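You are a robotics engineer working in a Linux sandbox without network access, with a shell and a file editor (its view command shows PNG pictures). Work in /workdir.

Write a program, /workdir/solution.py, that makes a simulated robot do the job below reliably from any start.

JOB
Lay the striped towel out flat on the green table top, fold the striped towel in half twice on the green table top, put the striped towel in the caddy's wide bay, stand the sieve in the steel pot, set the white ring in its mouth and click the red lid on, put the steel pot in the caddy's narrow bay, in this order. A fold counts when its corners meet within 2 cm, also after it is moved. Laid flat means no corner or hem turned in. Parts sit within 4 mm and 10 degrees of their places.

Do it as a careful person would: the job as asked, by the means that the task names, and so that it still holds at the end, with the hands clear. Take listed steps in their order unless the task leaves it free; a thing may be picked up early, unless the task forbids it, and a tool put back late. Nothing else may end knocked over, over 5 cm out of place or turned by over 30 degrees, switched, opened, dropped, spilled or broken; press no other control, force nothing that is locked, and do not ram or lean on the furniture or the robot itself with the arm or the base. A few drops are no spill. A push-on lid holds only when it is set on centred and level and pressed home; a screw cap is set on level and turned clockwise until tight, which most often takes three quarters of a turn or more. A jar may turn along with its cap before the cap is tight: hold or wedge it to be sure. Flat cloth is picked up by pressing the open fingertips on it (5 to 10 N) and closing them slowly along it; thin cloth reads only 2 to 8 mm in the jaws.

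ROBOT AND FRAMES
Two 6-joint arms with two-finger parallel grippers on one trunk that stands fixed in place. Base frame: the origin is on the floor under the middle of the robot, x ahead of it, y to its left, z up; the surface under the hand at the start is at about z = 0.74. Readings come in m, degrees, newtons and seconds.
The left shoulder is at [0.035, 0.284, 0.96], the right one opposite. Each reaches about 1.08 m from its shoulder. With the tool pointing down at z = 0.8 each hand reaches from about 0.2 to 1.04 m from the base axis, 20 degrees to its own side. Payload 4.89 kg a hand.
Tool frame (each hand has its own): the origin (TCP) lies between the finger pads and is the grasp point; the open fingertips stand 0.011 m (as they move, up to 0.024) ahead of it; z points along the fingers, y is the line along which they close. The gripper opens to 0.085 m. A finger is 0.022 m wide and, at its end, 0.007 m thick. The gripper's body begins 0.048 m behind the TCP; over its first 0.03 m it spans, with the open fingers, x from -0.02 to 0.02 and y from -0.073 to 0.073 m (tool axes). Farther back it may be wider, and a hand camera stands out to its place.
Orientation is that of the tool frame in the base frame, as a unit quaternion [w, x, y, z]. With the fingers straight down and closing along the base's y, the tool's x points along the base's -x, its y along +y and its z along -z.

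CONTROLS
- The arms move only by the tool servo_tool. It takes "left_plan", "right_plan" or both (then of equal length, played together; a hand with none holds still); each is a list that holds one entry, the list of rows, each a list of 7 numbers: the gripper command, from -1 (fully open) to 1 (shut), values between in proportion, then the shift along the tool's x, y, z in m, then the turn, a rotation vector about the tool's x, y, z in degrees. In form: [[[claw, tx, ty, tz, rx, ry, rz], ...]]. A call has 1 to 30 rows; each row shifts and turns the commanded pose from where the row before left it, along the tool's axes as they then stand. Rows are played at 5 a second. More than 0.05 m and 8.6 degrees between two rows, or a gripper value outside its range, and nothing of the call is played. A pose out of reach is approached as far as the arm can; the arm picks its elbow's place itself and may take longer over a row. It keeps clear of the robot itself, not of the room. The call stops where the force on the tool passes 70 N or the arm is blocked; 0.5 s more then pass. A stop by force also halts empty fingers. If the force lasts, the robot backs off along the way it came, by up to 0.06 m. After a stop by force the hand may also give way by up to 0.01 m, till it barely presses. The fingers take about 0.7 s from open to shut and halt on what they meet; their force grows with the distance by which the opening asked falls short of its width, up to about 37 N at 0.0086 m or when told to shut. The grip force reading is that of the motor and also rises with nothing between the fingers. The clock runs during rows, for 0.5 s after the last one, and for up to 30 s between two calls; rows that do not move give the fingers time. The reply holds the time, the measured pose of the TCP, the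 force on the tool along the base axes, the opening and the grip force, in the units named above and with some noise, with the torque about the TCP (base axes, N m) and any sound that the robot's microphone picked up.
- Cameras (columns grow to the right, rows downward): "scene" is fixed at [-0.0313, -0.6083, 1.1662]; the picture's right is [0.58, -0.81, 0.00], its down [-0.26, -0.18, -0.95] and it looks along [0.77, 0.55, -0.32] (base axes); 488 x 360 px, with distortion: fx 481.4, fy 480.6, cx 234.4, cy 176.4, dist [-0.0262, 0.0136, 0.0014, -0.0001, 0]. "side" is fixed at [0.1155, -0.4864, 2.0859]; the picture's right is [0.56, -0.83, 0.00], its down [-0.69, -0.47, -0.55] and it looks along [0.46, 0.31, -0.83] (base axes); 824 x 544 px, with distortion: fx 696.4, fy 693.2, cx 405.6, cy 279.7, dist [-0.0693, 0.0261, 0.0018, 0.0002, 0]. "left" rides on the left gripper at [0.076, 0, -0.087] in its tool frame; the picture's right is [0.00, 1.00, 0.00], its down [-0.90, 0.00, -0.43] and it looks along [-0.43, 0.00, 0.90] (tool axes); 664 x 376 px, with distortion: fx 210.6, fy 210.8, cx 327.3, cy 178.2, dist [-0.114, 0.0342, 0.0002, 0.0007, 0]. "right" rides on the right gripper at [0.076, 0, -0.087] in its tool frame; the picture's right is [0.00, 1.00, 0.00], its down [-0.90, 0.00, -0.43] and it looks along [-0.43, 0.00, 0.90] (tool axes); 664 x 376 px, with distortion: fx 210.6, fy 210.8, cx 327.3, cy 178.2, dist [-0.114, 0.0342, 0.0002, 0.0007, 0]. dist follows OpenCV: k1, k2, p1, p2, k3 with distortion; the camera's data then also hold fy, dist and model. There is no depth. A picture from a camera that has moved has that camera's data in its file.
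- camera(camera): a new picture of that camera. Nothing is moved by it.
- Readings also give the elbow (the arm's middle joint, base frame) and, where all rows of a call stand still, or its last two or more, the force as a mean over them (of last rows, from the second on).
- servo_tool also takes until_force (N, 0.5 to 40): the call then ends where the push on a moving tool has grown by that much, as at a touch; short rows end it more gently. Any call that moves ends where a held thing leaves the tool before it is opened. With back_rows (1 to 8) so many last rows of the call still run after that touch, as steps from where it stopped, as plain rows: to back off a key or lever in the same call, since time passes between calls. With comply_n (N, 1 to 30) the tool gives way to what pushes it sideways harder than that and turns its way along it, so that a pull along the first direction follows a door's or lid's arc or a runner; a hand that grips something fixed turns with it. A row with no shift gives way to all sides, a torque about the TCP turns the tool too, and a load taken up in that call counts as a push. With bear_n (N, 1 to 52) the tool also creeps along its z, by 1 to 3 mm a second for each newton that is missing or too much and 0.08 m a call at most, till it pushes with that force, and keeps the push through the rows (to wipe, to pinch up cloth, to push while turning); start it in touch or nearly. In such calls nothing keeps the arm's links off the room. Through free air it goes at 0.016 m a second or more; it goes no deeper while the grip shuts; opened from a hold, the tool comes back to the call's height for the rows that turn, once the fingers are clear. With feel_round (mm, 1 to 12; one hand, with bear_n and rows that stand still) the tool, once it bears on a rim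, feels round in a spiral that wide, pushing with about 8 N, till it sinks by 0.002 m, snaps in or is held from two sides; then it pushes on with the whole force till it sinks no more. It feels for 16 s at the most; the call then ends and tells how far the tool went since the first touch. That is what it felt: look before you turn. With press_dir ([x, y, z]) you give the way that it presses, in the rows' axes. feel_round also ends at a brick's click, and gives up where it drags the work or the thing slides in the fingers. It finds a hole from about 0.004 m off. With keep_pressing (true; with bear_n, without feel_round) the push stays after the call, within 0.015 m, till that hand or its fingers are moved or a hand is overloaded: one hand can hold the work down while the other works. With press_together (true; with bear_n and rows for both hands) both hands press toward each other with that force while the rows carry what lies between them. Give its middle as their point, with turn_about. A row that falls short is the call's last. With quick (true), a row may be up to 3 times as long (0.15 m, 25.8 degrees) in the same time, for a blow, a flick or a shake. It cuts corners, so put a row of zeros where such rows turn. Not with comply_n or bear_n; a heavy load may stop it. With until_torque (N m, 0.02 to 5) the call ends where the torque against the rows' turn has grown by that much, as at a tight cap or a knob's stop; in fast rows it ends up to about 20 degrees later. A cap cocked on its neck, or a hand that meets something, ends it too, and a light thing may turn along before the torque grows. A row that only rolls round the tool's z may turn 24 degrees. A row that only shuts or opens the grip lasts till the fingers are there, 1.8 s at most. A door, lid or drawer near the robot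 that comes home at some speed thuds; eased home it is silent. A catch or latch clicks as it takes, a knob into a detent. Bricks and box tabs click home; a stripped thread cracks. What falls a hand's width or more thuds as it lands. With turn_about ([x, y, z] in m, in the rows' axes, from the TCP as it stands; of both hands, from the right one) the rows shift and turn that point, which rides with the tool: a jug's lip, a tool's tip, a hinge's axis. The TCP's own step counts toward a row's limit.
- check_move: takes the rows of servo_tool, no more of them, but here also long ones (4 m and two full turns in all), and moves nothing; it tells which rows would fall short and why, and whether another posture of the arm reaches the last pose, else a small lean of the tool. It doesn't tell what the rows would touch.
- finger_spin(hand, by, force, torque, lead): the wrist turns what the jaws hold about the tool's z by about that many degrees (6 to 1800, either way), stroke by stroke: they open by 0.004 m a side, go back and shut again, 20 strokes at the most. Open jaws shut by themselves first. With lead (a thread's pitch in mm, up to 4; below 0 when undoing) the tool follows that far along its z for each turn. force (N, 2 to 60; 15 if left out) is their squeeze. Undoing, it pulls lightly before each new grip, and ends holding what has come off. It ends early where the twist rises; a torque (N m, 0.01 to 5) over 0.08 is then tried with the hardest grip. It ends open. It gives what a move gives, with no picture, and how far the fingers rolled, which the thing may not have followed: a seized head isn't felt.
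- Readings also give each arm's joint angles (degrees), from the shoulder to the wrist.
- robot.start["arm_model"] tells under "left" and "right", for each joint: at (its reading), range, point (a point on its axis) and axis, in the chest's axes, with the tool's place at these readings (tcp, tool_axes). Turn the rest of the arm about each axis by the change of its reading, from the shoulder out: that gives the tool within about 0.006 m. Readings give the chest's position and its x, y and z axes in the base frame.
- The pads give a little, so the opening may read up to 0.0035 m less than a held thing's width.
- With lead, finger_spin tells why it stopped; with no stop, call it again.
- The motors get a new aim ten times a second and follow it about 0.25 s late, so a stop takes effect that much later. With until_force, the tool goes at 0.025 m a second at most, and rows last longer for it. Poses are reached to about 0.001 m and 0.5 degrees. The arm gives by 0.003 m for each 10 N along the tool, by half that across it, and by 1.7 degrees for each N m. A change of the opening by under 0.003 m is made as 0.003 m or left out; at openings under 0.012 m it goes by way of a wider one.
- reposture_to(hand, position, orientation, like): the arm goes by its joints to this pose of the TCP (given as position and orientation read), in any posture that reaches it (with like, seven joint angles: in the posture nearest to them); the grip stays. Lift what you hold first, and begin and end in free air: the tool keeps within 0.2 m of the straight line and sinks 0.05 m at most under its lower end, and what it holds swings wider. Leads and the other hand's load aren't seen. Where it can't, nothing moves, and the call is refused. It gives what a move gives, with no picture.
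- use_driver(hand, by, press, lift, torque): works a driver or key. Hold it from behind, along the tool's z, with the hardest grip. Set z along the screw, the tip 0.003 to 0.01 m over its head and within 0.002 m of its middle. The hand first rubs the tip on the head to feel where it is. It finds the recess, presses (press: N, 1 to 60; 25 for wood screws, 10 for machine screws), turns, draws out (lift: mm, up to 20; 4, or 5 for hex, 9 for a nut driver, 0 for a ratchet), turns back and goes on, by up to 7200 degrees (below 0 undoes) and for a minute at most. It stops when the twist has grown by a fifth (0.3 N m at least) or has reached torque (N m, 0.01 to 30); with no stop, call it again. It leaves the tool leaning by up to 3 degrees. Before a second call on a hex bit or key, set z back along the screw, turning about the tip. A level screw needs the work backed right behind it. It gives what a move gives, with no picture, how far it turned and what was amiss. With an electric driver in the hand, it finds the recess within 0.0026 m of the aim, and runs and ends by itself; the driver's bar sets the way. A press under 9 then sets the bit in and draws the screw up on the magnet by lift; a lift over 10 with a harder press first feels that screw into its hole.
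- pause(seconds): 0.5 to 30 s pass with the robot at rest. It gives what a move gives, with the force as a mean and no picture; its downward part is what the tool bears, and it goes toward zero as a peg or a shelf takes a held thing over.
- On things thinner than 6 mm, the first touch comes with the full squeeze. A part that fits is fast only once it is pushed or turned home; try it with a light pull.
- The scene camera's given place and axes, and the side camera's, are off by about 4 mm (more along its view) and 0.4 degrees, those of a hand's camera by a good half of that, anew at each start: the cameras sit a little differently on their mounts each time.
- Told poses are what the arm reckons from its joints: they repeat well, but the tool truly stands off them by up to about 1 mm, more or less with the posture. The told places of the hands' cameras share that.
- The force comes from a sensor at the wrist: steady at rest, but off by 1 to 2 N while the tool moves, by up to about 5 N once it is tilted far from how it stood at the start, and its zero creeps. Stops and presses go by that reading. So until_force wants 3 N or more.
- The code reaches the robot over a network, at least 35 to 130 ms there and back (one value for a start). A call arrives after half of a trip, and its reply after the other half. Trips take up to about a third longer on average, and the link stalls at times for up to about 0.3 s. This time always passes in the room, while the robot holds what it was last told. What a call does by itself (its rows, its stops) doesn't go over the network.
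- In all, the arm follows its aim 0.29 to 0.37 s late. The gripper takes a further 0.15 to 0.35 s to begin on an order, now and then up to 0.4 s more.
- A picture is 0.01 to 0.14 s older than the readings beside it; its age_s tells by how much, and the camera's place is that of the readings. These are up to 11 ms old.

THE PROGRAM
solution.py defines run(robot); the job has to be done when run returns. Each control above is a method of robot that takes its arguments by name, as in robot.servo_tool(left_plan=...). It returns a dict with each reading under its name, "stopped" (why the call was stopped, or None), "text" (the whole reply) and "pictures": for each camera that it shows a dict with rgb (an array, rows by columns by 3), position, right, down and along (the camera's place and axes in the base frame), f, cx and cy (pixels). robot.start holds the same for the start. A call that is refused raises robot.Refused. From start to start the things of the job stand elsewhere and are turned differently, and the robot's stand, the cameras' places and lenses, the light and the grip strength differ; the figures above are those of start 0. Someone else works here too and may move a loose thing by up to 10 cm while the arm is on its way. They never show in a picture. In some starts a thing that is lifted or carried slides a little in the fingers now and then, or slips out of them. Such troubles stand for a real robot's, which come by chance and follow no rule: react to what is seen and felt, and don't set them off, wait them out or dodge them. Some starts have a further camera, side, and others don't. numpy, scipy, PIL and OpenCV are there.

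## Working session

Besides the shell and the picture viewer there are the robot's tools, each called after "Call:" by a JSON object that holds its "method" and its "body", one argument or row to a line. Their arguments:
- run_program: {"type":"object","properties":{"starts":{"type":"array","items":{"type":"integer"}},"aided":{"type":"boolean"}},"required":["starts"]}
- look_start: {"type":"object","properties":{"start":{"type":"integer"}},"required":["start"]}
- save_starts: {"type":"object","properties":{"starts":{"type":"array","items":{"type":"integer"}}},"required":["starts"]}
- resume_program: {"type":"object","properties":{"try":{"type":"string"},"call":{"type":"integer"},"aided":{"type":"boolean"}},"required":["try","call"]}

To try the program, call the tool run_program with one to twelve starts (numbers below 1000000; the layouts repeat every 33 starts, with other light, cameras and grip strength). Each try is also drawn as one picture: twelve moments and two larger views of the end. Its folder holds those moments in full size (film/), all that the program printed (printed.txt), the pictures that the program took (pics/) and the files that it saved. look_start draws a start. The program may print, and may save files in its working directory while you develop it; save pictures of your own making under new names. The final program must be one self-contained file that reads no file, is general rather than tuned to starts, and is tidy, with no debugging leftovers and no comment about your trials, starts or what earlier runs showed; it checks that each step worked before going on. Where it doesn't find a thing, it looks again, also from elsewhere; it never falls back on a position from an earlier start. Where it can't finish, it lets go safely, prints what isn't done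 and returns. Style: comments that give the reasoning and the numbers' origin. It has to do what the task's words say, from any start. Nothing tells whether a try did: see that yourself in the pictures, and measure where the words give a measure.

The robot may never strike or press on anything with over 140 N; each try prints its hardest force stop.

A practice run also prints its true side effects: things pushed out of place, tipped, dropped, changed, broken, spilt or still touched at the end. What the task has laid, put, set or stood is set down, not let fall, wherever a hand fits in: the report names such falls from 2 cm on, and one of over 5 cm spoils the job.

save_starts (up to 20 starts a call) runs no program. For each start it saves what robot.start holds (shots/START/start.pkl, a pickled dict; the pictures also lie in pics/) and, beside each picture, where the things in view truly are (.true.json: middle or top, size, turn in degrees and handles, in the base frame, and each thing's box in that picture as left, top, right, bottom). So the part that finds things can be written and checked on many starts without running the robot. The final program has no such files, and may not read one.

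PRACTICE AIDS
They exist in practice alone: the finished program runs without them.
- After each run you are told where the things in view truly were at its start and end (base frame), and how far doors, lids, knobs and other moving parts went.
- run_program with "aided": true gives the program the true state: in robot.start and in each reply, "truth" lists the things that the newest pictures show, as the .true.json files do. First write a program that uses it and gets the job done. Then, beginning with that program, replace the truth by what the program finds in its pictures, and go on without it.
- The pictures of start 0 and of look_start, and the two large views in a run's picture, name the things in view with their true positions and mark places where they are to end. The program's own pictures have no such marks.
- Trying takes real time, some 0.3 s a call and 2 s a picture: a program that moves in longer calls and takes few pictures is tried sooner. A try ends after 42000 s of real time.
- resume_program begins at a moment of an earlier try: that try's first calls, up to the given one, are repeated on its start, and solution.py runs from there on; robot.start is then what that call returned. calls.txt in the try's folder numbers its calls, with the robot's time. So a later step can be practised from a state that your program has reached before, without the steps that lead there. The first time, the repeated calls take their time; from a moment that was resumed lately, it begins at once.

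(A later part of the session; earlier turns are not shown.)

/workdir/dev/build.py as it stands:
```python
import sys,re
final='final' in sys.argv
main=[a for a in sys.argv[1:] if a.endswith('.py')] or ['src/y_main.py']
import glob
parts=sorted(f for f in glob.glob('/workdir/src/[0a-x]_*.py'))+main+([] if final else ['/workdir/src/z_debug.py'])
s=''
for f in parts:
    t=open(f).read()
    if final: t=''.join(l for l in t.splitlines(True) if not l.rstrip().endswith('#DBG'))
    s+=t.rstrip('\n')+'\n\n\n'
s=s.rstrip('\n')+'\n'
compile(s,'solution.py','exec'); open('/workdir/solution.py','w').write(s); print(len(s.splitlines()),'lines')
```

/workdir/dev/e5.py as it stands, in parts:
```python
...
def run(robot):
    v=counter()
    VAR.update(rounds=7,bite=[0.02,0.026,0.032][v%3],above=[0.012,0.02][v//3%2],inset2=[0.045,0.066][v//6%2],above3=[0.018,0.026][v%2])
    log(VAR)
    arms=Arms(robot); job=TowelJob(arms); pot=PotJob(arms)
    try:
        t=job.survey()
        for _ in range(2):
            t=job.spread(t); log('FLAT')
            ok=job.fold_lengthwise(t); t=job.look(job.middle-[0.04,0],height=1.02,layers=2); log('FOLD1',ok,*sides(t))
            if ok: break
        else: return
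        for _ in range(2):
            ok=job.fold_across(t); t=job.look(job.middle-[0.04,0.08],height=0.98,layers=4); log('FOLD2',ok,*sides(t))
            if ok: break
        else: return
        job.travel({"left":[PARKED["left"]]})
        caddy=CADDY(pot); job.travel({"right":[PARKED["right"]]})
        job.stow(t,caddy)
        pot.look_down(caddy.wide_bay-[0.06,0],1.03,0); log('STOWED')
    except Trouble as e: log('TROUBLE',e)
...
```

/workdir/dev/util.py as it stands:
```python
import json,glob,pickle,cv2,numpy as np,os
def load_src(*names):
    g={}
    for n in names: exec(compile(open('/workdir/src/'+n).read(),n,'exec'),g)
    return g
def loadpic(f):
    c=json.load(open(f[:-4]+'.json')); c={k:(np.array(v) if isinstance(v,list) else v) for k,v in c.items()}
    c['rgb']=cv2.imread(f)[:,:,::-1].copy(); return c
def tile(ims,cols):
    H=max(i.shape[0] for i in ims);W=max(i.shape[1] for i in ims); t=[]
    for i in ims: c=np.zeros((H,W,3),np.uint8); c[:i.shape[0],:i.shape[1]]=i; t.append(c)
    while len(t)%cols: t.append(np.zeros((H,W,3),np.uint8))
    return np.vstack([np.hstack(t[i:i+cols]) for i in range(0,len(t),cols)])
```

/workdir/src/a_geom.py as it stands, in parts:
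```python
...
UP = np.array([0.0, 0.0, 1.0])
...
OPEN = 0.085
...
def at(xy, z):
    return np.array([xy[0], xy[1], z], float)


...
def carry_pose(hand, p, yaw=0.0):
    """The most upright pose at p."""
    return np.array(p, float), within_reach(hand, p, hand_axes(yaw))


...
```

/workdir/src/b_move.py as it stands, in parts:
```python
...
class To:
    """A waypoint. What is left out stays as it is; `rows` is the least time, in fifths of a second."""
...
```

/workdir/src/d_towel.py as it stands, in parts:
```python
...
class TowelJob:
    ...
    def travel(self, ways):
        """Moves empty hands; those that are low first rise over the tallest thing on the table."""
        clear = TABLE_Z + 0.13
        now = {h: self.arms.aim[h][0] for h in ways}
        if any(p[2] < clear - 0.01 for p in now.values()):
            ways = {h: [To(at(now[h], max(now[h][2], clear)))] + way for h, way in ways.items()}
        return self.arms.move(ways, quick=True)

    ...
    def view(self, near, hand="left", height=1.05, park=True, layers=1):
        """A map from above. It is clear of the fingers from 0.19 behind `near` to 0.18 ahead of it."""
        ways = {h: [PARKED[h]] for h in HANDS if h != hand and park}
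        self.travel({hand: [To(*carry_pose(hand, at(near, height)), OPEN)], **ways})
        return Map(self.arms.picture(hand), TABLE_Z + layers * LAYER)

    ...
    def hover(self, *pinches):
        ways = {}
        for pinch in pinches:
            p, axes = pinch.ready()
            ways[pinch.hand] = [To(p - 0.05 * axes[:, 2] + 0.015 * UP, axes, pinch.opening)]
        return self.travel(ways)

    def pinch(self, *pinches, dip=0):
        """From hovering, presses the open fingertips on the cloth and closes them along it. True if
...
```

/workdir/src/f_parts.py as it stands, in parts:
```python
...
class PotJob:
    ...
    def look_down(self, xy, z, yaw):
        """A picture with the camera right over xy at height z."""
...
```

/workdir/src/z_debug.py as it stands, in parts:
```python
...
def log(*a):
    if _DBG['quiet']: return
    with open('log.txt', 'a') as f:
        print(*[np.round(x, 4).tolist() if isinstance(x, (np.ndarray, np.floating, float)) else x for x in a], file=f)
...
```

```bash
cd /workdir && P=runs/019_start5/pics; echo 1 > /tmp/ctr; time python3 dev/fake.py 5 $P/002_left.png $P/024_left.png $P/010_right.png $P/024_left.png $P/042_left.png $P/0{49,49,49,49,49,49,49,49}_left.png $P/058_left.png $P/0{49,49,49,49}_left.png $P/069_left.png 2>&1 | tail -20; sed 's/ e=[^]]*\]//g; s/ F=[^]]*\]//g' /tmp/fake/log.txt | grep -v " cam " | cut -c1-150 | tail -70
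```

```text
{'rounds': 7, 'bite': 0.026, 'above': 0.012, 'inset2': 0.045, 'above3': 0.026}
[1] t=1.1 +1.1 3 rows {'quick': True} | l [0.86, 0.2115, 1.05] w=0.085 | r [0.62, -0.25, 1.02] w=0.085
[3] t=2.0 +0.9 2 rows {'quick': True} | l [0.78, 0.211, 1.0] w=0.085 | r [0.62, -0.25, 1.02] w=0.085
survey 0.609 -0.122 0.47 [0.774, 0.184]
flat? [0.1012, 0.1605, 0.2364, 0.3026] [0.0791, 0.0072, 0.0015, 0.0082] 0.0791 [1.0, 0.7265, 0.3137] 0.0199
hang [1.023, 0.278] 1.0
[5] t=4.1 +2.1 8 rows {'quick': True} | l [0.9848, 0.2281, 0.8245] w=0.044
[6] t=5.2 +1.1 3 rows  | l [1.0059, 0.2485, 0.769] w=0.044
[7] t=7.7 +2.5 10 rows {'bear_n': 7} | l [0.9906, 0.2643, 0.765] w=0.003
[8] t=14.2 +6.5 30 rows  | l [0.7481, 0.4071, 0.9043] w=0.003
[9] t=15.5 +1.3 4 rows {'quick': True} | r [0.779, 0.068, 1.0] w=0.085
trail [([0.69, 0.212], 1.0), ([0.812, 0.164], 0.0)] on_hem 1 (np.float64(96.13860404108101), 32)
[11] t=17.2 +1.7 6 rows {'quick': True} | r [0.81, 0.1473, 0.8267] w=0.044
[12] t=18.3 +1.1 3 rows  | r [0.8072, 0.1736, 0.7693] w=0.044
[13] t=20.8 +2.5 10 rows {'bear_n': 7} | r [0.7853, 0.1712, 0.7653] w=0.003
[14] t=23.1 +2.3 9 rows  | l [0.7081, 0.3061, 1.0654] w=0.003 | r [0.7091, 0.0599, 1.0654] w=0.003
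[15] t=24.2 +1.1 3 rows {'until_force': 3} | l [0.7081, 0.4081, 1.0654] w=0.003 | r [0.7091, -0.0421, 1.0654] w=0.003
span 0.45 0.0
[16] t=28.9 +4.7 21 rows  | l [0.8687, 0.4081, 0.7774] w=0.003 | r [0.8697, -0.0421, 0.7774] w=0.003
[17] t=31.6 +2.7 11 rows  | l [0.9027, 0.4081, 0.8274] w=0.022 | r [0.9037, -0.0421, 0.8274] w=0.022
[18] t=33.7 +2.1 8 rows {'quick': True} | l [0.7731, 0.1831, 1.0517] w=0.085 | r [0.6201, -0.2511, 1.0217] w=0.085
[20] t=34.4 +0.7 1 rows {'quick': True} | l [0.8021, 0.1791, 1.0817] w=0.085 | r [0.6201, -0.2511, 1.0217] w=0.085
flat? [0.2733, 0.2768, 0.416, 0.416] [0.0013, 0.0034, 0.002, 0.004] 0.0041 [1.0, 1.0, 1.0, 1.0] -0.002
FLAT
[22] t=36.1 +1.7 6 rows {'quick': True} | l [0.9072, 0.3811, 0.8349] w=0.032 | r [0.9081, -0.0242, 0.8342] w=0.032
fold 1 [(-90, 0), (90, 22)]
[25] t=37.2 +1.1 3 rows  | l [0.9092, 0.3831, 0.7699] w=0.032 | r [0.91, -0.0059, 0.7723] w=0.032
[26] t=39.7 +2.5 10 rows {'bear_n': 7} | l [0.8932, 0.383, 0.7659] w=0.003 | r [0.894, -0.006, 0.7683] w=0.003
[27] t=42.6 +2.9 12 rows  | l [0.7027, 0.3823, 0.8038] w=0.003 | r [0.7061, 0.0015, 0.8036] w=0.003
[30] t=43.9 +1.3 4 rows  | l [0.6747, 0.3842, 0.7818] w=0.003 | r [0.6781, 0.0034, 0.7816] w=0.003
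release [('left', [0.6767, 0.3861]), ('right', [0.6801, 0.0062])]
[33] t=46.6 +2.7 11 rows  | l [0.6433, 0.3841, 0.8318] w=0.022 | r [0.6467, 0.0033, 0.8316] w=0.022
[36] t=48.3 +1.7 6 rows {'quick': True} | l [0.734, 0.1841, 1.0221] w=0.085 | r [0.62, -0.2507, 1.0219] w=0.085
FOLD1 True [0.4067, 0.1467, 0.4289, 0.156] 0.0051
[38] t=49.6 +1.3 4 rows {'quick': True} | l [0.6877, 0.3802, 0.8342] w=0.042
fold 2 [(-1, 0)]
[40] t=50.7 +1.1 3 rows  | l [0.6897, 0.383, 0.7702] w=0.042
[41] t=53.2 +2.5 10 rows {'bear_n': 7} | l [0.6894, 0.362, 0.7655] w=0.003
[42] t=56.1 +2.9 12 rows  | l [0.6835, 0.0635, 0.8158] w=0.003
[44] t=57.4 +1.3 4 rows  | l [0.6851, 0.0355, 0.7938] w=0.003
release [('left', [0.6871, 0.0375])]
[46] t=60.1 +2.7 11 rows  | l [0.6845, -0.0095, 0.8438] w=0.022
[48] t=61.2 +1.1 3 rows {'quick': True} | l [0.7341, 0.104, 0.9821] w=0.085 | r [0.62, -0.2507, 1.0219] w=0.085
FOLD2 True [0.2083, 0.1476, 0.2053, 0.1506] 0.0065
[50] t=62.5 +1.3 4 rows {'quick': True} | l [0.6001, 0.42, 1.0221] w=0.085
[51] t=63.2 +0.7 1 rows {'quick': True} | r [0.62, -0.2507, 1.0219] w=0.085
[52] t=64.7 +1.5 5 rows {'quick': True} | l [0.7136, 0.0874, 0.8293] w=0.07
[53] t=65.8 +1.1 3 rows  | l [0.7136, 0.0874, 0.7693] w=0.07
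[54] t=69.9 +4.1 18 rows {'bear_n': 5} | l [0.6725, 0.048, 0.7643] w=0.07
[55] t=71.0 +1.1 3 rows  | l [0.6724, 0.048, 0.8237] w=0.07
[56] t=72.7 +1.7 6 rows {'quick': True} | l [0.7024, 0.048, 0.9815] w=0.085 | r [0.62, -0.2507, 1.0219] w=0.085
stow [[0.6374, -0.016], [0.6404, 0.1923], [0.788, 0.1893], [0.788, -0.016]] 0.609 0.0198 -0.5719
[58] t=74.8 +2.1 8 rows {'quick': True} | l [0.6, 0.42, 1.0215] w=0.085 | r [0.4874, 0.089, 0.944] w=0.07
[59] t=77.1 +2.3 9 rows  | r [0.5774, 0.0881, 0.75] w=0.07
[61] t=79.0 +1.9 7 rows  | r [0.5774, 0.0881, 0.75] w=0.003
[63] t=85.1 +6.1 28 rows  | r [1.021, -0.2137, 1.0422] w=0.003
[66] t=88.6 +3.5 15 rows  | r [0.8231, -0.2137, 0.7983] w=0.003
[68] t=91.3 +2.7 11 rows  | r [0.8083, -0.2137, 0.8483] w=0.022
[70] t=93.4 +2.1 8 rows {'quick': True} | r [0.921, -0.2137, 0.9449] w=0.022
STOWED
real	0m2.350s
user	0m2.449s
sys	0m0.137s
```

```bash
cd /workdir && python3 - <<'EOF'
s=open('src/d_towel.py').read()
s=s.replace("self.travel({hand: [To(*carry_pose(hand, at(near, height)), OPEN)], **ways})","self.travel({hand: [To(*carry_pose(hand, at(near, height)), OPEN), To()], **ways})")
s=s.replace("ways[pinch.hand] = [To(p - 0.05 * axes[:, 2] + 0.015 * UP, axes, pinch.opening)]","ways[pinch.hand] = [To(p - 0.05 * axes[:, 2] + 0.015 * UP, axes, pinch.opening), To()]")
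open('src/d_towel.py','w').write(s)
s=open('dev/e5.py').read()
s=s.replace("        pot.look_down(caddy.wide_bay-[0.06,0],1.03,0); log('STOWED')","        job.view(caddy.wide_bay-[0.02,0],'right',0.98); log('STOWED')")
open('dev/e5.py','w').write(s)
EOF
python3 dev/build.py dev/e5.py; echo 0 > /tmp/ctr
```

```text
1467 lines
```

Call:
{"method": "run_program", "body": {
  "starts": [1,3,4,6,8,9,11,12,16,18,22,26],
  "aided": true
}}

```text
start 1: the program ran to its end; ended at 210 s after 89 calls; force stops 0; side effects: none; picture: runs/020_start1/film.png
truly, at the start (base frame, m): striped towel middle [0.885, 0.292, 0.76], its own corners [[0.782, 0.235, 0.761], [0.839, 0.297, 0.741], [0.993, 0.381, 0.741], [0.931, 0.208, 0.741]], 22% lying open; green table top top [0.875, 0.2, 0.74], turned -90.0 degrees; caddy's wide bay top [0.905, -0.163, 0.745], turned -90.0 degrees; steel pot middle [0.725, -0.175, 0.768], turned 165.0 degrees; brass sieve middle [0.653, -0.161, 0.764], turned 76.0 degrees; splash ring middle [0.721, -0.248, 0.747], turned -175.0 degrees; washer lid middle [0.679, -0.323, 0.75], turned 89.0 degrees; caddy's narrow bay top [0.905, -0.29, 0.745], turned -90.0 degrees; wooden caddy middle [0.905, -0.2, 0.756], turned -90.0 degrees
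truly, at the end (base frame, m): striped towel middle [0.829, 0.214, 0.744], its own corners [[0.876, -0.018, 0.765], [0.731, 0.096, 0.741], [0.882, 0.463, 0.755], [0.665, 0.313, 0.748]], 59% lying open; green table top top [0.875, 0.2, 0.74], turned -90.0 degrees; caddy's wide bay top [0.905, -0.163, 0.745], turned -90.0 degrees; steel pot middle [0.725, -0.175, 0.768], turned 165.0 degrees; brass sieve middle [0.653, -0.161, 0.764], turned 76.0 degrees; splash ring middle [0.721, -0.248, 0.747], turned -175.0 degrees; washer lid middle [0.679, -0.323, 0.75], turned 89.0 degrees; caddy's narrow bay top [0.905, -0.29, 0.745], turned -90.0 degrees; wooden caddy middle [0.905, -0.2, 0.756], turned -90.0 degrees
truly, parts that move: door lever turns from 0 (shut) to 40 (open) degrees: -0 at the start, -0 to -0 on the way, -0 at the end

start 3: the program ran to its end; ended at 227 s after 90 calls; force stops 0; side effects: none; picture: runs/020_start3/film.png
truly, at the start (base frame, m): striped towel middle [0.922, 0.25, 0.762], its own corners [[0.818, 0.205, 0.743], [0.882, 0.26, 0.741], [1.029, 0.329, 0.741], [0.976, 0.196, 0.754]], 18% lying open; green table top top [0.875, 0.2, 0.74], turned -90.0 degrees; caddy's wide bay top [0.905, -0.163, 0.745], turned -90.0 degrees; steel pot middle [0.665, -0.089, 0.768], turned -34.0 degrees; brass sieve middle [0.704, -0.196, 0.764], turned 93.0 degrees; splash ring middle [0.638, -0.174, 0.747], turned -165.0 degrees; washer lid middle [0.699, -0.269, 0.75], turned -118.0 degrees; caddy's narrow bay top [0.905, -0.29, 0.745], turned -90.0 degrees; wooden caddy middle [0.905, -0.2, 0.756], turned -90.0 degrees
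truly, at the end (base frame, m): striped towel middle [0.809, 0.225, 0.744], its own corners [[0.88, -0.019, 0.756], [0.69, 0.114, 0.741], [0.876, 0.455, 0.762], [0.656, 0.321, 0.754]], 58% lying open; green table top top [0.875, 0.2, 0.74], turned -90.0 degrees; caddy's wide bay top [0.905, -0.163, 0.745], turned -90.0 degrees; steel pot middle [0.665, -0.089, 0.768], turned -34.0 degrees; brass sieve middle [0.704, -0.196, 0.764], turned 93.0 degrees; splash ring middle [0.638, -0.174, 0.747], turned -165.0 degrees; washer lid middle [0.699, -0.269, 0.75], turned -118.0 degrees; caddy's narrow bay top [0.905, -0.29, 0.745], turned -90.0 degrees; wooden caddy middle [0.905, -0.2, 0.756], turned -90.0 degrees
truly, parts that move: door lever turns from 0 (shut) to 40 (open) degrees: -0 at the start, -0 to -0 on the way, -0 at the end

start 4: the program ran to its end; ended at 296 s after 139 calls; force stops 0; side effects: none; picture: runs/020_start4/film.png
truly, at the start (base frame, m): striped towel middle [0.892, 0.228, 0.76], its own corners [[0.766, 0.186, 0.748], [0.842, 0.235, 0.741], [1.011, 0.299, 0.741], [0.933, 0.164, 0.741]], 21% lying open; green table top top [0.875, 0.15, 0.74], turned -90.0 degrees; caddy's wide bay top [0.905, -0.213, 0.745], turned -90.0 degrees; steel pot middle [0.723, -0.13, 0.768], turned 51.0 degrees; brass sieve middle [0.716, -0.205, 0.764], turned -179.0 degrees; splash ring middle [0.649, -0.286, 0.747], turned 60.0 degrees; washer lid middle [0.674, -0.37, 0.75], turned 114.0 degrees; caddy's narrow bay top [0.905, -0.34, 0.745], turned -90.0 degrees; folded yellow t-shirt middle [0.808, 0.548, 0.77], turned -89.0 degrees; folded yellow t-shirt middle [0.803, 0.552, 0.75], turned -91.0 degrees
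truly, at the end (base frame, m): striped towel middle [0.913, -0.221, 0.761], its own corners [[0.807, -0.155, 0.762], [0.814, -0.148, 0.762], [0.954, -0.203, 0.771], [0.807, -0.17, 0.749]], 23% lying open; green table top top [0.875, 0.15, 0.74], turned -90.0 degrees; caddy's wide bay top [0.905, -0.213, 0.745], turned -90.0 degrees; steel pot middle [0.723, -0.13, 0.768], turned 51.0 degrees; brass sieve middle [0.716, -0.205, 0.764], turned -179.0 degrees; splash ring middle [0.649, -0.286, 0.747], turned 60.0 degrees; washer lid middle [0.674, -0.37, 0.75], turned 114.0 degrees; caddy's narrow bay top [0.905, -0.34, 0.745], turned -90.0 degrees; wooden caddy middle [0.905, -0.25, 0.756], turned -90.0 degrees; folded yellow t-shirt middle [0.808, 0.548, 0.77], turned -89.0 degrees; folded yellow t-shirt middle [0.803, 0.552, 0.75], turned -91.0 degrees; door lever middle [0.489, 0.772, 1.021], turned to -0.0 degrees (shut 0.0, open 40.0)
truly, parts that move: door lever turns from 0 (shut) to 40 (open) degrees: -0 at the start, -0 to -0 on the way, -0 at the end

start 6: the program ran to its end; ended at 243 s after 117 calls; force stops 0; side effects: none; picture: runs/020_start6/film.png
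truly, at the start (base frame, m): striped towel middle [0.87, 0.256, 0.76], its own corners [[0.757, 0.228, 0.757], [0.834, 0.257, 0.741], [0.994, 0.332, 0.741], [0.895, 0.164, 0.741]], 23% lying open; green table top top [0.875, 0.2, 0.74], turned -90.0 degrees; caddy's wide bay top [0.905, -0.163, 0.745], turned -90.0 degrees; steel pot middle [0.642, -0.214, 0.768], turned -19.0 degrees; brass sieve middle [0.683, -0.105, 0.764], turned -94.0 degrees; splash ring middle [0.726, -0.221, 0.747], turned 174.0 degrees; washer lid middle [0.67, -0.308, 0.75], turned 173.0 degrees; caddy's narrow bay top [0.905, -0.29, 0.745], turned -90.0 degrees
truly, at the end (base frame, m): striped towel middle [0.92, -0.151, 0.757], its own corners [[0.819, -0.088, 0.746], [0.836, -0.083, 0.746], [0.889, -0.237, 0.747], [0.871, -0.149, 0.754]], 25% lying open; green table top top [0.875, 0.2, 0.74], turned -90.0 degrees; caddy's wide bay top [0.905, -0.163, 0.745], turned -90.0 degrees; steel pot middle [0.642, -0.214, 0.768], turned -19.0 degrees; brass sieve middle [0.683, -0.105, 0.764], turned -94.0 degrees; splash ring middle [0.726, -0.221, 0.747], turned 174.0 degrees; washer lid middle [0.67, -0.308, 0.75], turned 173.0 degrees; caddy's narrow bay top [0.905, -0.29, 0.745], turned -90.0 degrees; wooden caddy middle [0.905, -0.2, 0.756], turned -90.0 degrees; folded yellow t-shirt middle [0.808, 0.598, 0.77], turned -89.0 degrees; folded yellow t-shirt middle [0.803, 0.602, 0.75], turned -91.0 degrees; door lever middle [0.489, 0.822, 1.021], turned to -0.0 degrees (shut 0.0, open 40.0)
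truly, parts that move: door lever turns from 0 (shut) to 40 (open) degrees: -0 at the start, -0 to -0 on the way, -0 at the end

start 8: the program ran to its end; ended at 159 s after 81 calls; force stops 0; side effects: none; picture: runs/020_start8/film.png
truly, at the start (base frame, m): striped towel middle [0.906, 0.265, 0.762], its own corners [[0.793, 0.222, 0.748], [0.867, 0.274, 0.741], [1.016, 0.344, 0.741], [0.959, 0.185, 0.741]], 21% lying open; green table top top [0.875, 0.2, 0.74], turned -90.0 degrees; caddy's wide bay top [0.905, -0.163, 0.745], turned -90.0 degrees; steel pot middle [0.716, -0.07, 0.768], turned 35.0 degrees; brass sieve middle [0.636, -0.21, 0.764], turned 130.0 degrees; splash ring middle [0.728, -0.31, 0.747], turned -75.0 degrees; washer lid middle [0.632, -0.324, 0.75], turned -34.0 degrees; caddy's narrow bay top [0.905, -0.29, 0.745], turned -90.0 degrees
truly, at the end (base frame, m): striped towel middle [0.925, -0.158, 0.756], its own corners [[0.983, -0.076, 0.775], [0.811, -0.168, 0.768], [0.82, -0.128, 0.746], [0.834, -0.099, 0.763]], 24% lying open; green table top top [0.875, 0.2, 0.74], turned -90.0 degrees; caddy's wide bay top [0.905, -0.163, 0.745], turned -90.0 degrees; steel pot middle [0.716, -0.07, 0.768], turned 35.0 degrees; brass sieve middle [0.636, -0.21, 0.764], turned 130.0 degrees; splash ring middle [0.728, -0.31, 0.747], turned -75.0 degrees; washer lid middle [0.632, -0.324, 0.75], turned -34.0 degrees; caddy's narrow bay top [0.905, -0.29, 0.745], turned -90.0 degrees; wooden caddy middle [0.905, -0.2, 0.756], turned -90.0 degrees; folded yellow t-shirt middle [0.808, 0.598, 0.77], turned -89.0 degrees; folded yellow t-shirt middle [0.803, 0.602, 0.75], turned -91.0 degrees; door lever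 middle [0.489, 0.822, 1.021], turned to -0.0 degrees (shut 0.0, open 40.0)
truly, parts that move: door lever turns from 0 (shut) to 40 (open) degrees: -0 at the start, -0 to -0 on the way, -0 at the end

start 9: the program ran to its end; ended at 150 s after 84 calls; force stops 0; side effects: none; picture: runs/020_start9/film.png
truly, at the start (base frame, m): striped towel middle [0.844, 0.194, 0.759], its own corners [[0.736, 0.158, 0.744], [0.811, 0.186, 0.741], [0.948, 0.293, 0.741], [0.812, 0.222, 0.785]], 21% lying open; green table top top [0.875, 0.15, 0.74], turned -90.0 degrees; caddy's wide bay top [0.905, -0.213, 0.745], turned -90.0 degrees; steel pot middle [0.721, -0.194, 0.768], turned -176.0 degrees; brass sieve middle [0.656, -0.149, 0.764], turned -72.0 degrees; splash ring middle [0.718, -0.276, 0.747], turned -150.0 degrees; washer lid middle [0.722, -0.362, 0.75], turned 164.0 degrees; caddy's narrow bay top [0.905, -0.34, 0.745], turned -90.0 degrees; wooden caddy middle [0.905, -0.25, 0.756], turned -90.0 degrees
truly, at the end (base frame, m): striped towel middle [0.919, -0.163, 0.755], its own corners [[0.929, -0.007, 0.743], [0.938, -0.018, 0.75], [0.796, -0.161, 0.749], [0.818, -0.15, 0.756]], 37% lying open; green table top top [0.875, 0.15, 0.74], turned -90.0 degrees; caddy's wide bay top [0.905, -0.213, 0.745], turned -90.0 degrees; steel pot middle [0.721, -0.194, 0.768], turned -176.0 degrees; brass sieve middle [0.656, -0.149, 0.764], turned -72.0 degrees; splash ring middle [0.718, -0.276, 0.747], turned -150.0 degrees; washer lid middle [0.722, -0.362, 0.75], turned 164.0 degrees; caddy's narrow bay top [0.905, -0.34, 0.745], turned -90.0 degrees; wooden caddy middle [0.905, -0.25, 0.756], turned -90.0 degrees; folded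 yellow t-shirt middle [0.808, 0.548, 0.77], turned -89.0 degrees; folded yellow t-shirt middle [0.803, 0.552, 0.75], turned -91.0 degrees; door lever middle [0.489, 0.772, 1.021], turned to -0.0 degrees (shut 0.0, open 40.0)
truly, parts that move: door lever turns from 0 (shut) to 40 (open) degrees: -0 at the start, -0 to -0 on the way, -0 at the end

start 11: the program ran to its end; ended at 207 s after 110 calls; force stops 0; side effects: none; picture: runs/020_start11/film.png
truly, at the start (base frame, m): striped towel middle [0.842, 0.189, 0.759], its own corners [[0.715, 0.16, 0.764], [0.803, 0.201, 0.741], [0.952, 0.267, 0.741], [0.846, 0.093, 0.741]], 24% lying open; green table top top [0.875, 0.15, 0.74], turned -90.0 degrees; caddy's wide bay top [0.905, -0.213, 0.745], turned -90.0 degrees; steel pot middle [0.651, -0.274, 0.768], turned 73.0 degrees; brass sieve middle [0.703, -0.155, 0.764], turned -22.0 degrees; splash ring middle [0.73, -0.26, 0.747], turned 178.0 degrees; washer lid middle [0.704, -0.36, 0.75], turned 174.0 degrees; caddy's narrow bay top [0.905, -0.34, 0.745], turned -90.0 degrees
truly, at the end (base frame, m): striped towel middle [0.894, -0.219, 0.753], its own corners [[0.791, -0.226, 0.763], [0.813, -0.16, 0.752], [0.797, -0.154, 0.753], [0.825, -0.139, 0.781]], 25% lying open; green table top top [0.875, 0.15, 0.74], turned -90.0 degrees; caddy's wide bay top [0.905, -0.213, 0.745], turned -90.0 degrees; steel pot middle [0.651, -0.274, 0.768], turned 73.0 degrees; brass sieve middle [0.703, -0.155, 0.764], turned -22.0 degrees; splash ring middle [0.73, -0.26, 0.747], turned 178.0 degrees; washer lid middle [0.704, -0.36, 0.75], turned 174.0 degrees; caddy's narrow bay top [0.905, -0.34, 0.745], turned -90.0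 degrees; wooden caddy middle [0.905, -0.25, 0.756], turned -90.0 degrees; folded yellow t-shirt middle [0.808, 0.548, 0.77], turned -89.0 degrees; folded yellow t-shirt middle [0.803, 0.552, 0.75], turned -91.0 degrees; door lever middle [0.489, 0.772, 1.021], turned to -0.0 degrees (shut 0.0, open 40.0)
truly, parts that move: door lever turns from 0 (shut) to 40 (open) degrees: -0 at the start, -0 to -0 on the way, -0 at the end

start 12: the program ran to its end; ended at 209 s after 88 calls; force stops 0; side effects: none; picture: runs/020_start12/film.png
truly, at the start (base frame, m): striped towel middle [0.899, 0.276, 0.76], its own corners [[0.785, 0.215, 0.763], [0.846, 0.284, 0.741], [1.017, 0.368, 0.741], [0.942, 0.212, 0.746]], 22% lying open; green table top top [0.875, 0.2, 0.74], turned -90.0 degrees; caddy's wide bay top [0.905, -0.163, 0.745], turned -90.0 degrees; steel pot middle [0.728, -0.068, 0.768], turned -144.0 degrees; brass sieve middle [0.688, -0.161, 0.764], turned 74.0 degrees; splash ring middle [0.673, -0.23, 0.747], turned 97.0 degrees; washer lid middle [0.699, -0.32, 0.75], turned -58.0 degrees; caddy's narrow bay top [0.905, -0.29, 0.745], turned -90.0 degrees
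truly, at the end (base frame, m): striped towel middle [0.814, 0.235, 0.744], its own corners [[0.898, 0.476, 0.748], [0.668, 0.328, 0.753], [0.89, -0.009, 0.745], [0.677, 0.138, 0.744]], 59% lying open; green table top top [0.875, 0.2, 0.74], turned -90.0 degrees; caddy's wide bay top [0.905, -0.163, 0.745], turned -90.0 degrees; steel pot middle [0.728, -0.068, 0.768], turned -144.0 degrees; brass sieve middle [0.688, -0.161, 0.764], turned 74.0 degrees; splash ring middle [0.673, -0.23, 0.747], turned 97.0 degrees; washer lid middle [0.699, -0.32, 0.75], turned -58.0 degrees; caddy's narrow bay top [0.905, -0.29, 0.745], turned -90.0 degrees; wooden caddy middle [0.905, -0.2, 0.756], turned -90.0 degrees
truly, parts that move: door lever turns from 0 (shut) to 40 (open) degrees: -0 at the start, -0 to -0 on the way, -0 at the end

start 16: the program ran to its end; ended at 237 s after 113 calls; force stops 0; side effects: none; picture: runs/020_start16/film.png
truly, at the start (base frame, m): striped towel middle [0.852, 0.172, 0.762], its own corners [[0.741, 0.129, 0.749], [0.813, 0.181, 0.741], [0.977, 0.252, 0.741], [0.858, 0.241, 0.741]], 20% lying open; green table top top [0.875, 0.15, 0.74], turned -90.0 degrees; caddy's wide bay top [0.905, -0.213, 0.745], turned -90.0 degrees; steel pot middle [0.709, -0.12, 0.768], turned 140.0 degrees; brass sieve middle [0.723, -0.205, 0.764], turned 48.0 degrees; splash ring middle [0.659, -0.348, 0.747], turned 145.0 degrees; washer lid middle [0.644, -0.24, 0.75], turned -13.0 degrees; caddy's narrow bay top [0.905, -0.34, 0.745], turned -90.0 degrees
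truly, at the end (base frame, m): striped towel middle [0.93, -0.2, 0.761], its own corners [[0.831, -0.153, 0.773], [0.809, -0.22, 0.764], [0.823, -0.204, 0.749], [0.991, -0.139, 0.776]], 24% lying open; green table top top [0.875, 0.15, 0.74], turned -90.0 degrees; caddy's wide bay top [0.905, -0.213, 0.745], turned -90.0 degrees; steel pot middle [0.709, -0.12, 0.768], turned 140.0 degrees; brass sieve middle [0.723, -0.205, 0.764], turned 48.0 degrees; splash ring middle [0.659, -0.348, 0.747], turned 145.0 degrees; washer lid middle [0.644, -0.24, 0.75], turned -13.0 degrees; caddy's narrow bay top [0.905, -0.34, 0.745], turned -90.0 degrees; wooden caddy middle [0.905, -0.25, 0.756], turned -90.0 degrees; folded yellow t-shirt middle [0.808, 0.548, 0.77], turned -89.0 degrees; folded yellow t-shirt middle [0.803, 0.552, 0.75], turned -91.0 degrees

start 18: the program ran to its end; ended at 188 s after 95 calls; force stops 0; side effects: none; picture: runs/020_start18/film.png
truly, at the start (base frame, m): striped towel middle [0.898, 0.148, 0.761], its own corners [[0.793, 0.101, 0.756], [0.859, 0.155, 0.741], [0.994, 0.243, 0.741], [0.903, 0.234, 0.741]], 21% lying open; green table top top [0.925, 0.15, 0.74], turned -90.0 degrees; caddy's wide bay top [0.955, -0.213, 0.745], turned -90.0 degrees; steel pot middle [0.766, -0.176, 0.768], turned -94.0 degrees; brass sieve middle [0.723, -0.299, 0.764], turned -86.0 degrees; splash ring middle [0.698, -0.17, 0.747], turned 175.0 degrees; washer lid middle [0.721, -0.372, 0.75], turned -142.0 degrees; caddy's narrow bay top [0.955, -0.34, 0.745], turned -90.0 degrees
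truly, at the end (base frame, m): striped towel middle [0.969, -0.218, 0.756], its own corners [[0.846, -0.166, 0.746], [0.869, -0.24, 0.767], [0.86, -0.242, 0.765], [1.065, -0.182, 0.771]], 28% lying open; green table top top [0.925, 0.15, 0.74], turned -90.0 degrees; caddy's wide bay top [0.955, -0.213, 0.745], turned -90.0 degrees; steel pot middle [0.766, -0.176, 0.768], turned -94.0 degrees; brass sieve middle [0.723, -0.299, 0.764], turned -86.0 degrees; splash ring middle [0.698, -0.17, 0.747], turned 175.0 degrees; washer lid middle [0.721, -0.372, 0.75], turned -142.0 degrees; caddy's narrow bay top [0.955, -0.34, 0.745], turned -90.0 degrees; wooden caddy middle [0.955, -0.25, 0.756], turned -90.0 degrees; door lever middle [0.539, 0.772, 1.021], turned to -0.0 degrees (shut 0.0, open 40.0); folded yellow t-shirt middle [0.858, 0.548, 0.77], turned -89.0 degrees; folded yellow t-shirt middle [0.853, 0.552, 0.75], turned -91.0 degrees
truly, parts that move: door lever turns from 0 (shut) to 40 (open) degrees: -0 at the start, -0 to -0 on the way, -0 at the end

start 22: the program ran to its end; ended at 205 s after 86 calls; force stops 0; side effects: none; picture: runs/020_start22/film.png
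truly, at the start (base frame, m): striped towel middle [0.962, 0.22, 0.76], its own corners [[0.849, 0.17, 0.755], [0.915, 0.236, 0.741], [1.085, 0.286, 0.741], [0.989, 0.128, 0.741]], 22% lying open; green table top top [0.925, 0.15, 0.74], turned -90.0 degrees; caddy's wide bay top [0.955, -0.213, 0.745], turned -90.0 degrees; steel pot middle [0.704, -0.271, 0.768], turned 83.0 degrees; brass sieve middle [0.769, -0.15, 0.764], turned -84.0 degrees; splash ring middle [0.776, -0.273, 0.747], turned 178.0 degrees; washer lid middle [0.762, -0.373, 0.75], turned 129.0 degrees; caddy's narrow bay top [0.955, -0.34, 0.745], turned -90.0 degrees
truly, at the end (base frame, m): striped towel middle [0.796, 0.044, 0.75], its own corners [[0.788, -0.117, 0.741], [0.791, -0.103, 0.758], [0.747, 0.23, 0.741], [0.818, 0.245, 0.741]], 39% lying open; green table top top [0.925, 0.15, 0.74], turned -90.0 degrees; caddy's wide bay top [0.955, -0.213, 0.745], turned -90.0 degrees; steel pot middle [0.704, -0.271, 0.768], turned 83.0 degrees; brass sieve middle [0.769, -0.15, 0.764], turned -84.0 degrees; splash ring middle [0.776, -0.273, 0.747], turned 178.0 degrees; washer lid middle [0.762, -0.373, 0.75], turned 129.0 degrees; caddy's narrow bay top [0.955, -0.34, 0.745], turned -90.0 degrees; wooden caddy middle [0.955, -0.25, 0.756], turned -90.0 degrees
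truly, parts that move: door lever turns from 0 (shut) to 40 (open) degrees: -0 at the start, -0 to -0 on the way, -0 at the end

start 26: the program ran to its end; ended at 153 s after 80 calls; force stops 0; side effects: none; picture: runs/020_start26/film.png
truly, at the start (base frame, m): striped towel middle [0.904, 0.303, 0.759], its own corners [[0.792, 0.254, 0.758], [0.854, 0.303, 0.741], [1.026, 0.372, 0.741], [0.915, 0.401, 0.741]], 23% lying open; green table top top [0.875, 0.25, 0.74], turned -90.0 degrees; caddy's wide bay top [0.905, -0.113, 0.745], turned -90.0 degrees; steel pot middle [0.716, -0.06, 0.768], turned 174.0 degrees; brass sieve middle [0.634, -0.037, 0.764], turned -4.0 degrees; splash ring middle [0.708, -0.242, 0.747], turned -137.0 degrees; washer lid middle [0.69, -0.137, 0.75], turned -2.0 degrees; caddy's narrow bay top [0.905, -0.24, 0.745], turned -90.0 degrees; wooden caddy middle [0.905, -0.15, 0.756], turned -90.0 degrees
truly, at the end (base frame, m): striped towel middle [0.908, -0.095, 0.752], its own corners [[0.807, -0.03, 0.77], [0.842, -0.049, 0.746], [0.83, -0.027, 0.781], [0.82, -0.03, 0.774]], 26% lying open; green table top top [0.875, 0.25, 0.74], turned -90.0 degrees; caddy's wide bay top [0.905, -0.113, 0.745], turned -90.0 degrees; steel pot middle [0.716, -0.06, 0.768], turned 174.0 degrees; brass sieve middle [0.634, -0.037, 0.764], turned -4.0 degrees; splash ring middle [0.708, -0.242, 0.747], turned -137.0 degrees; washer lid middle [0.69, -0.137, 0.75], turned -2.0 degrees; caddy's narrow bay top [0.905, -0.24, 0.745], turned -90.0 degrees; wooden caddy middle [0.905, -0.15, 0.756], turned -90.0 degrees; folded yellow t-shirt middle [0.808, 0.648, 0.77], turned -89.0 degrees; folded yellow t-shirt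 middle [0.803, 0.652, 0.75], turned -91.0 degrees
truly, parts that move: door lever turns from 0 (shut) to 40 (open) degrees: -0 at the start, -0 to -0 on the way, -0 at the end
```

```bash
cd /workdir; ls runs | tail -15; wc -l src/*.py dev/e5.py
```

```text
019_start31
019_start5
019_start8
020_start1
020_start11
020_start12
020_start16
020_start18
020_start22
020_start26
020_start3
020_start4
020_start6
020_start8
020_start9
  129 src/a_geom.py
  107 src/b_move.py
  290 src/c_see.py
  434 src/d_towel.py
  128 src/e_parts_see.py
  269 src/f_parts.py
   69 src/z_debug.py
   31 dev/e5.py
 1457 total
```

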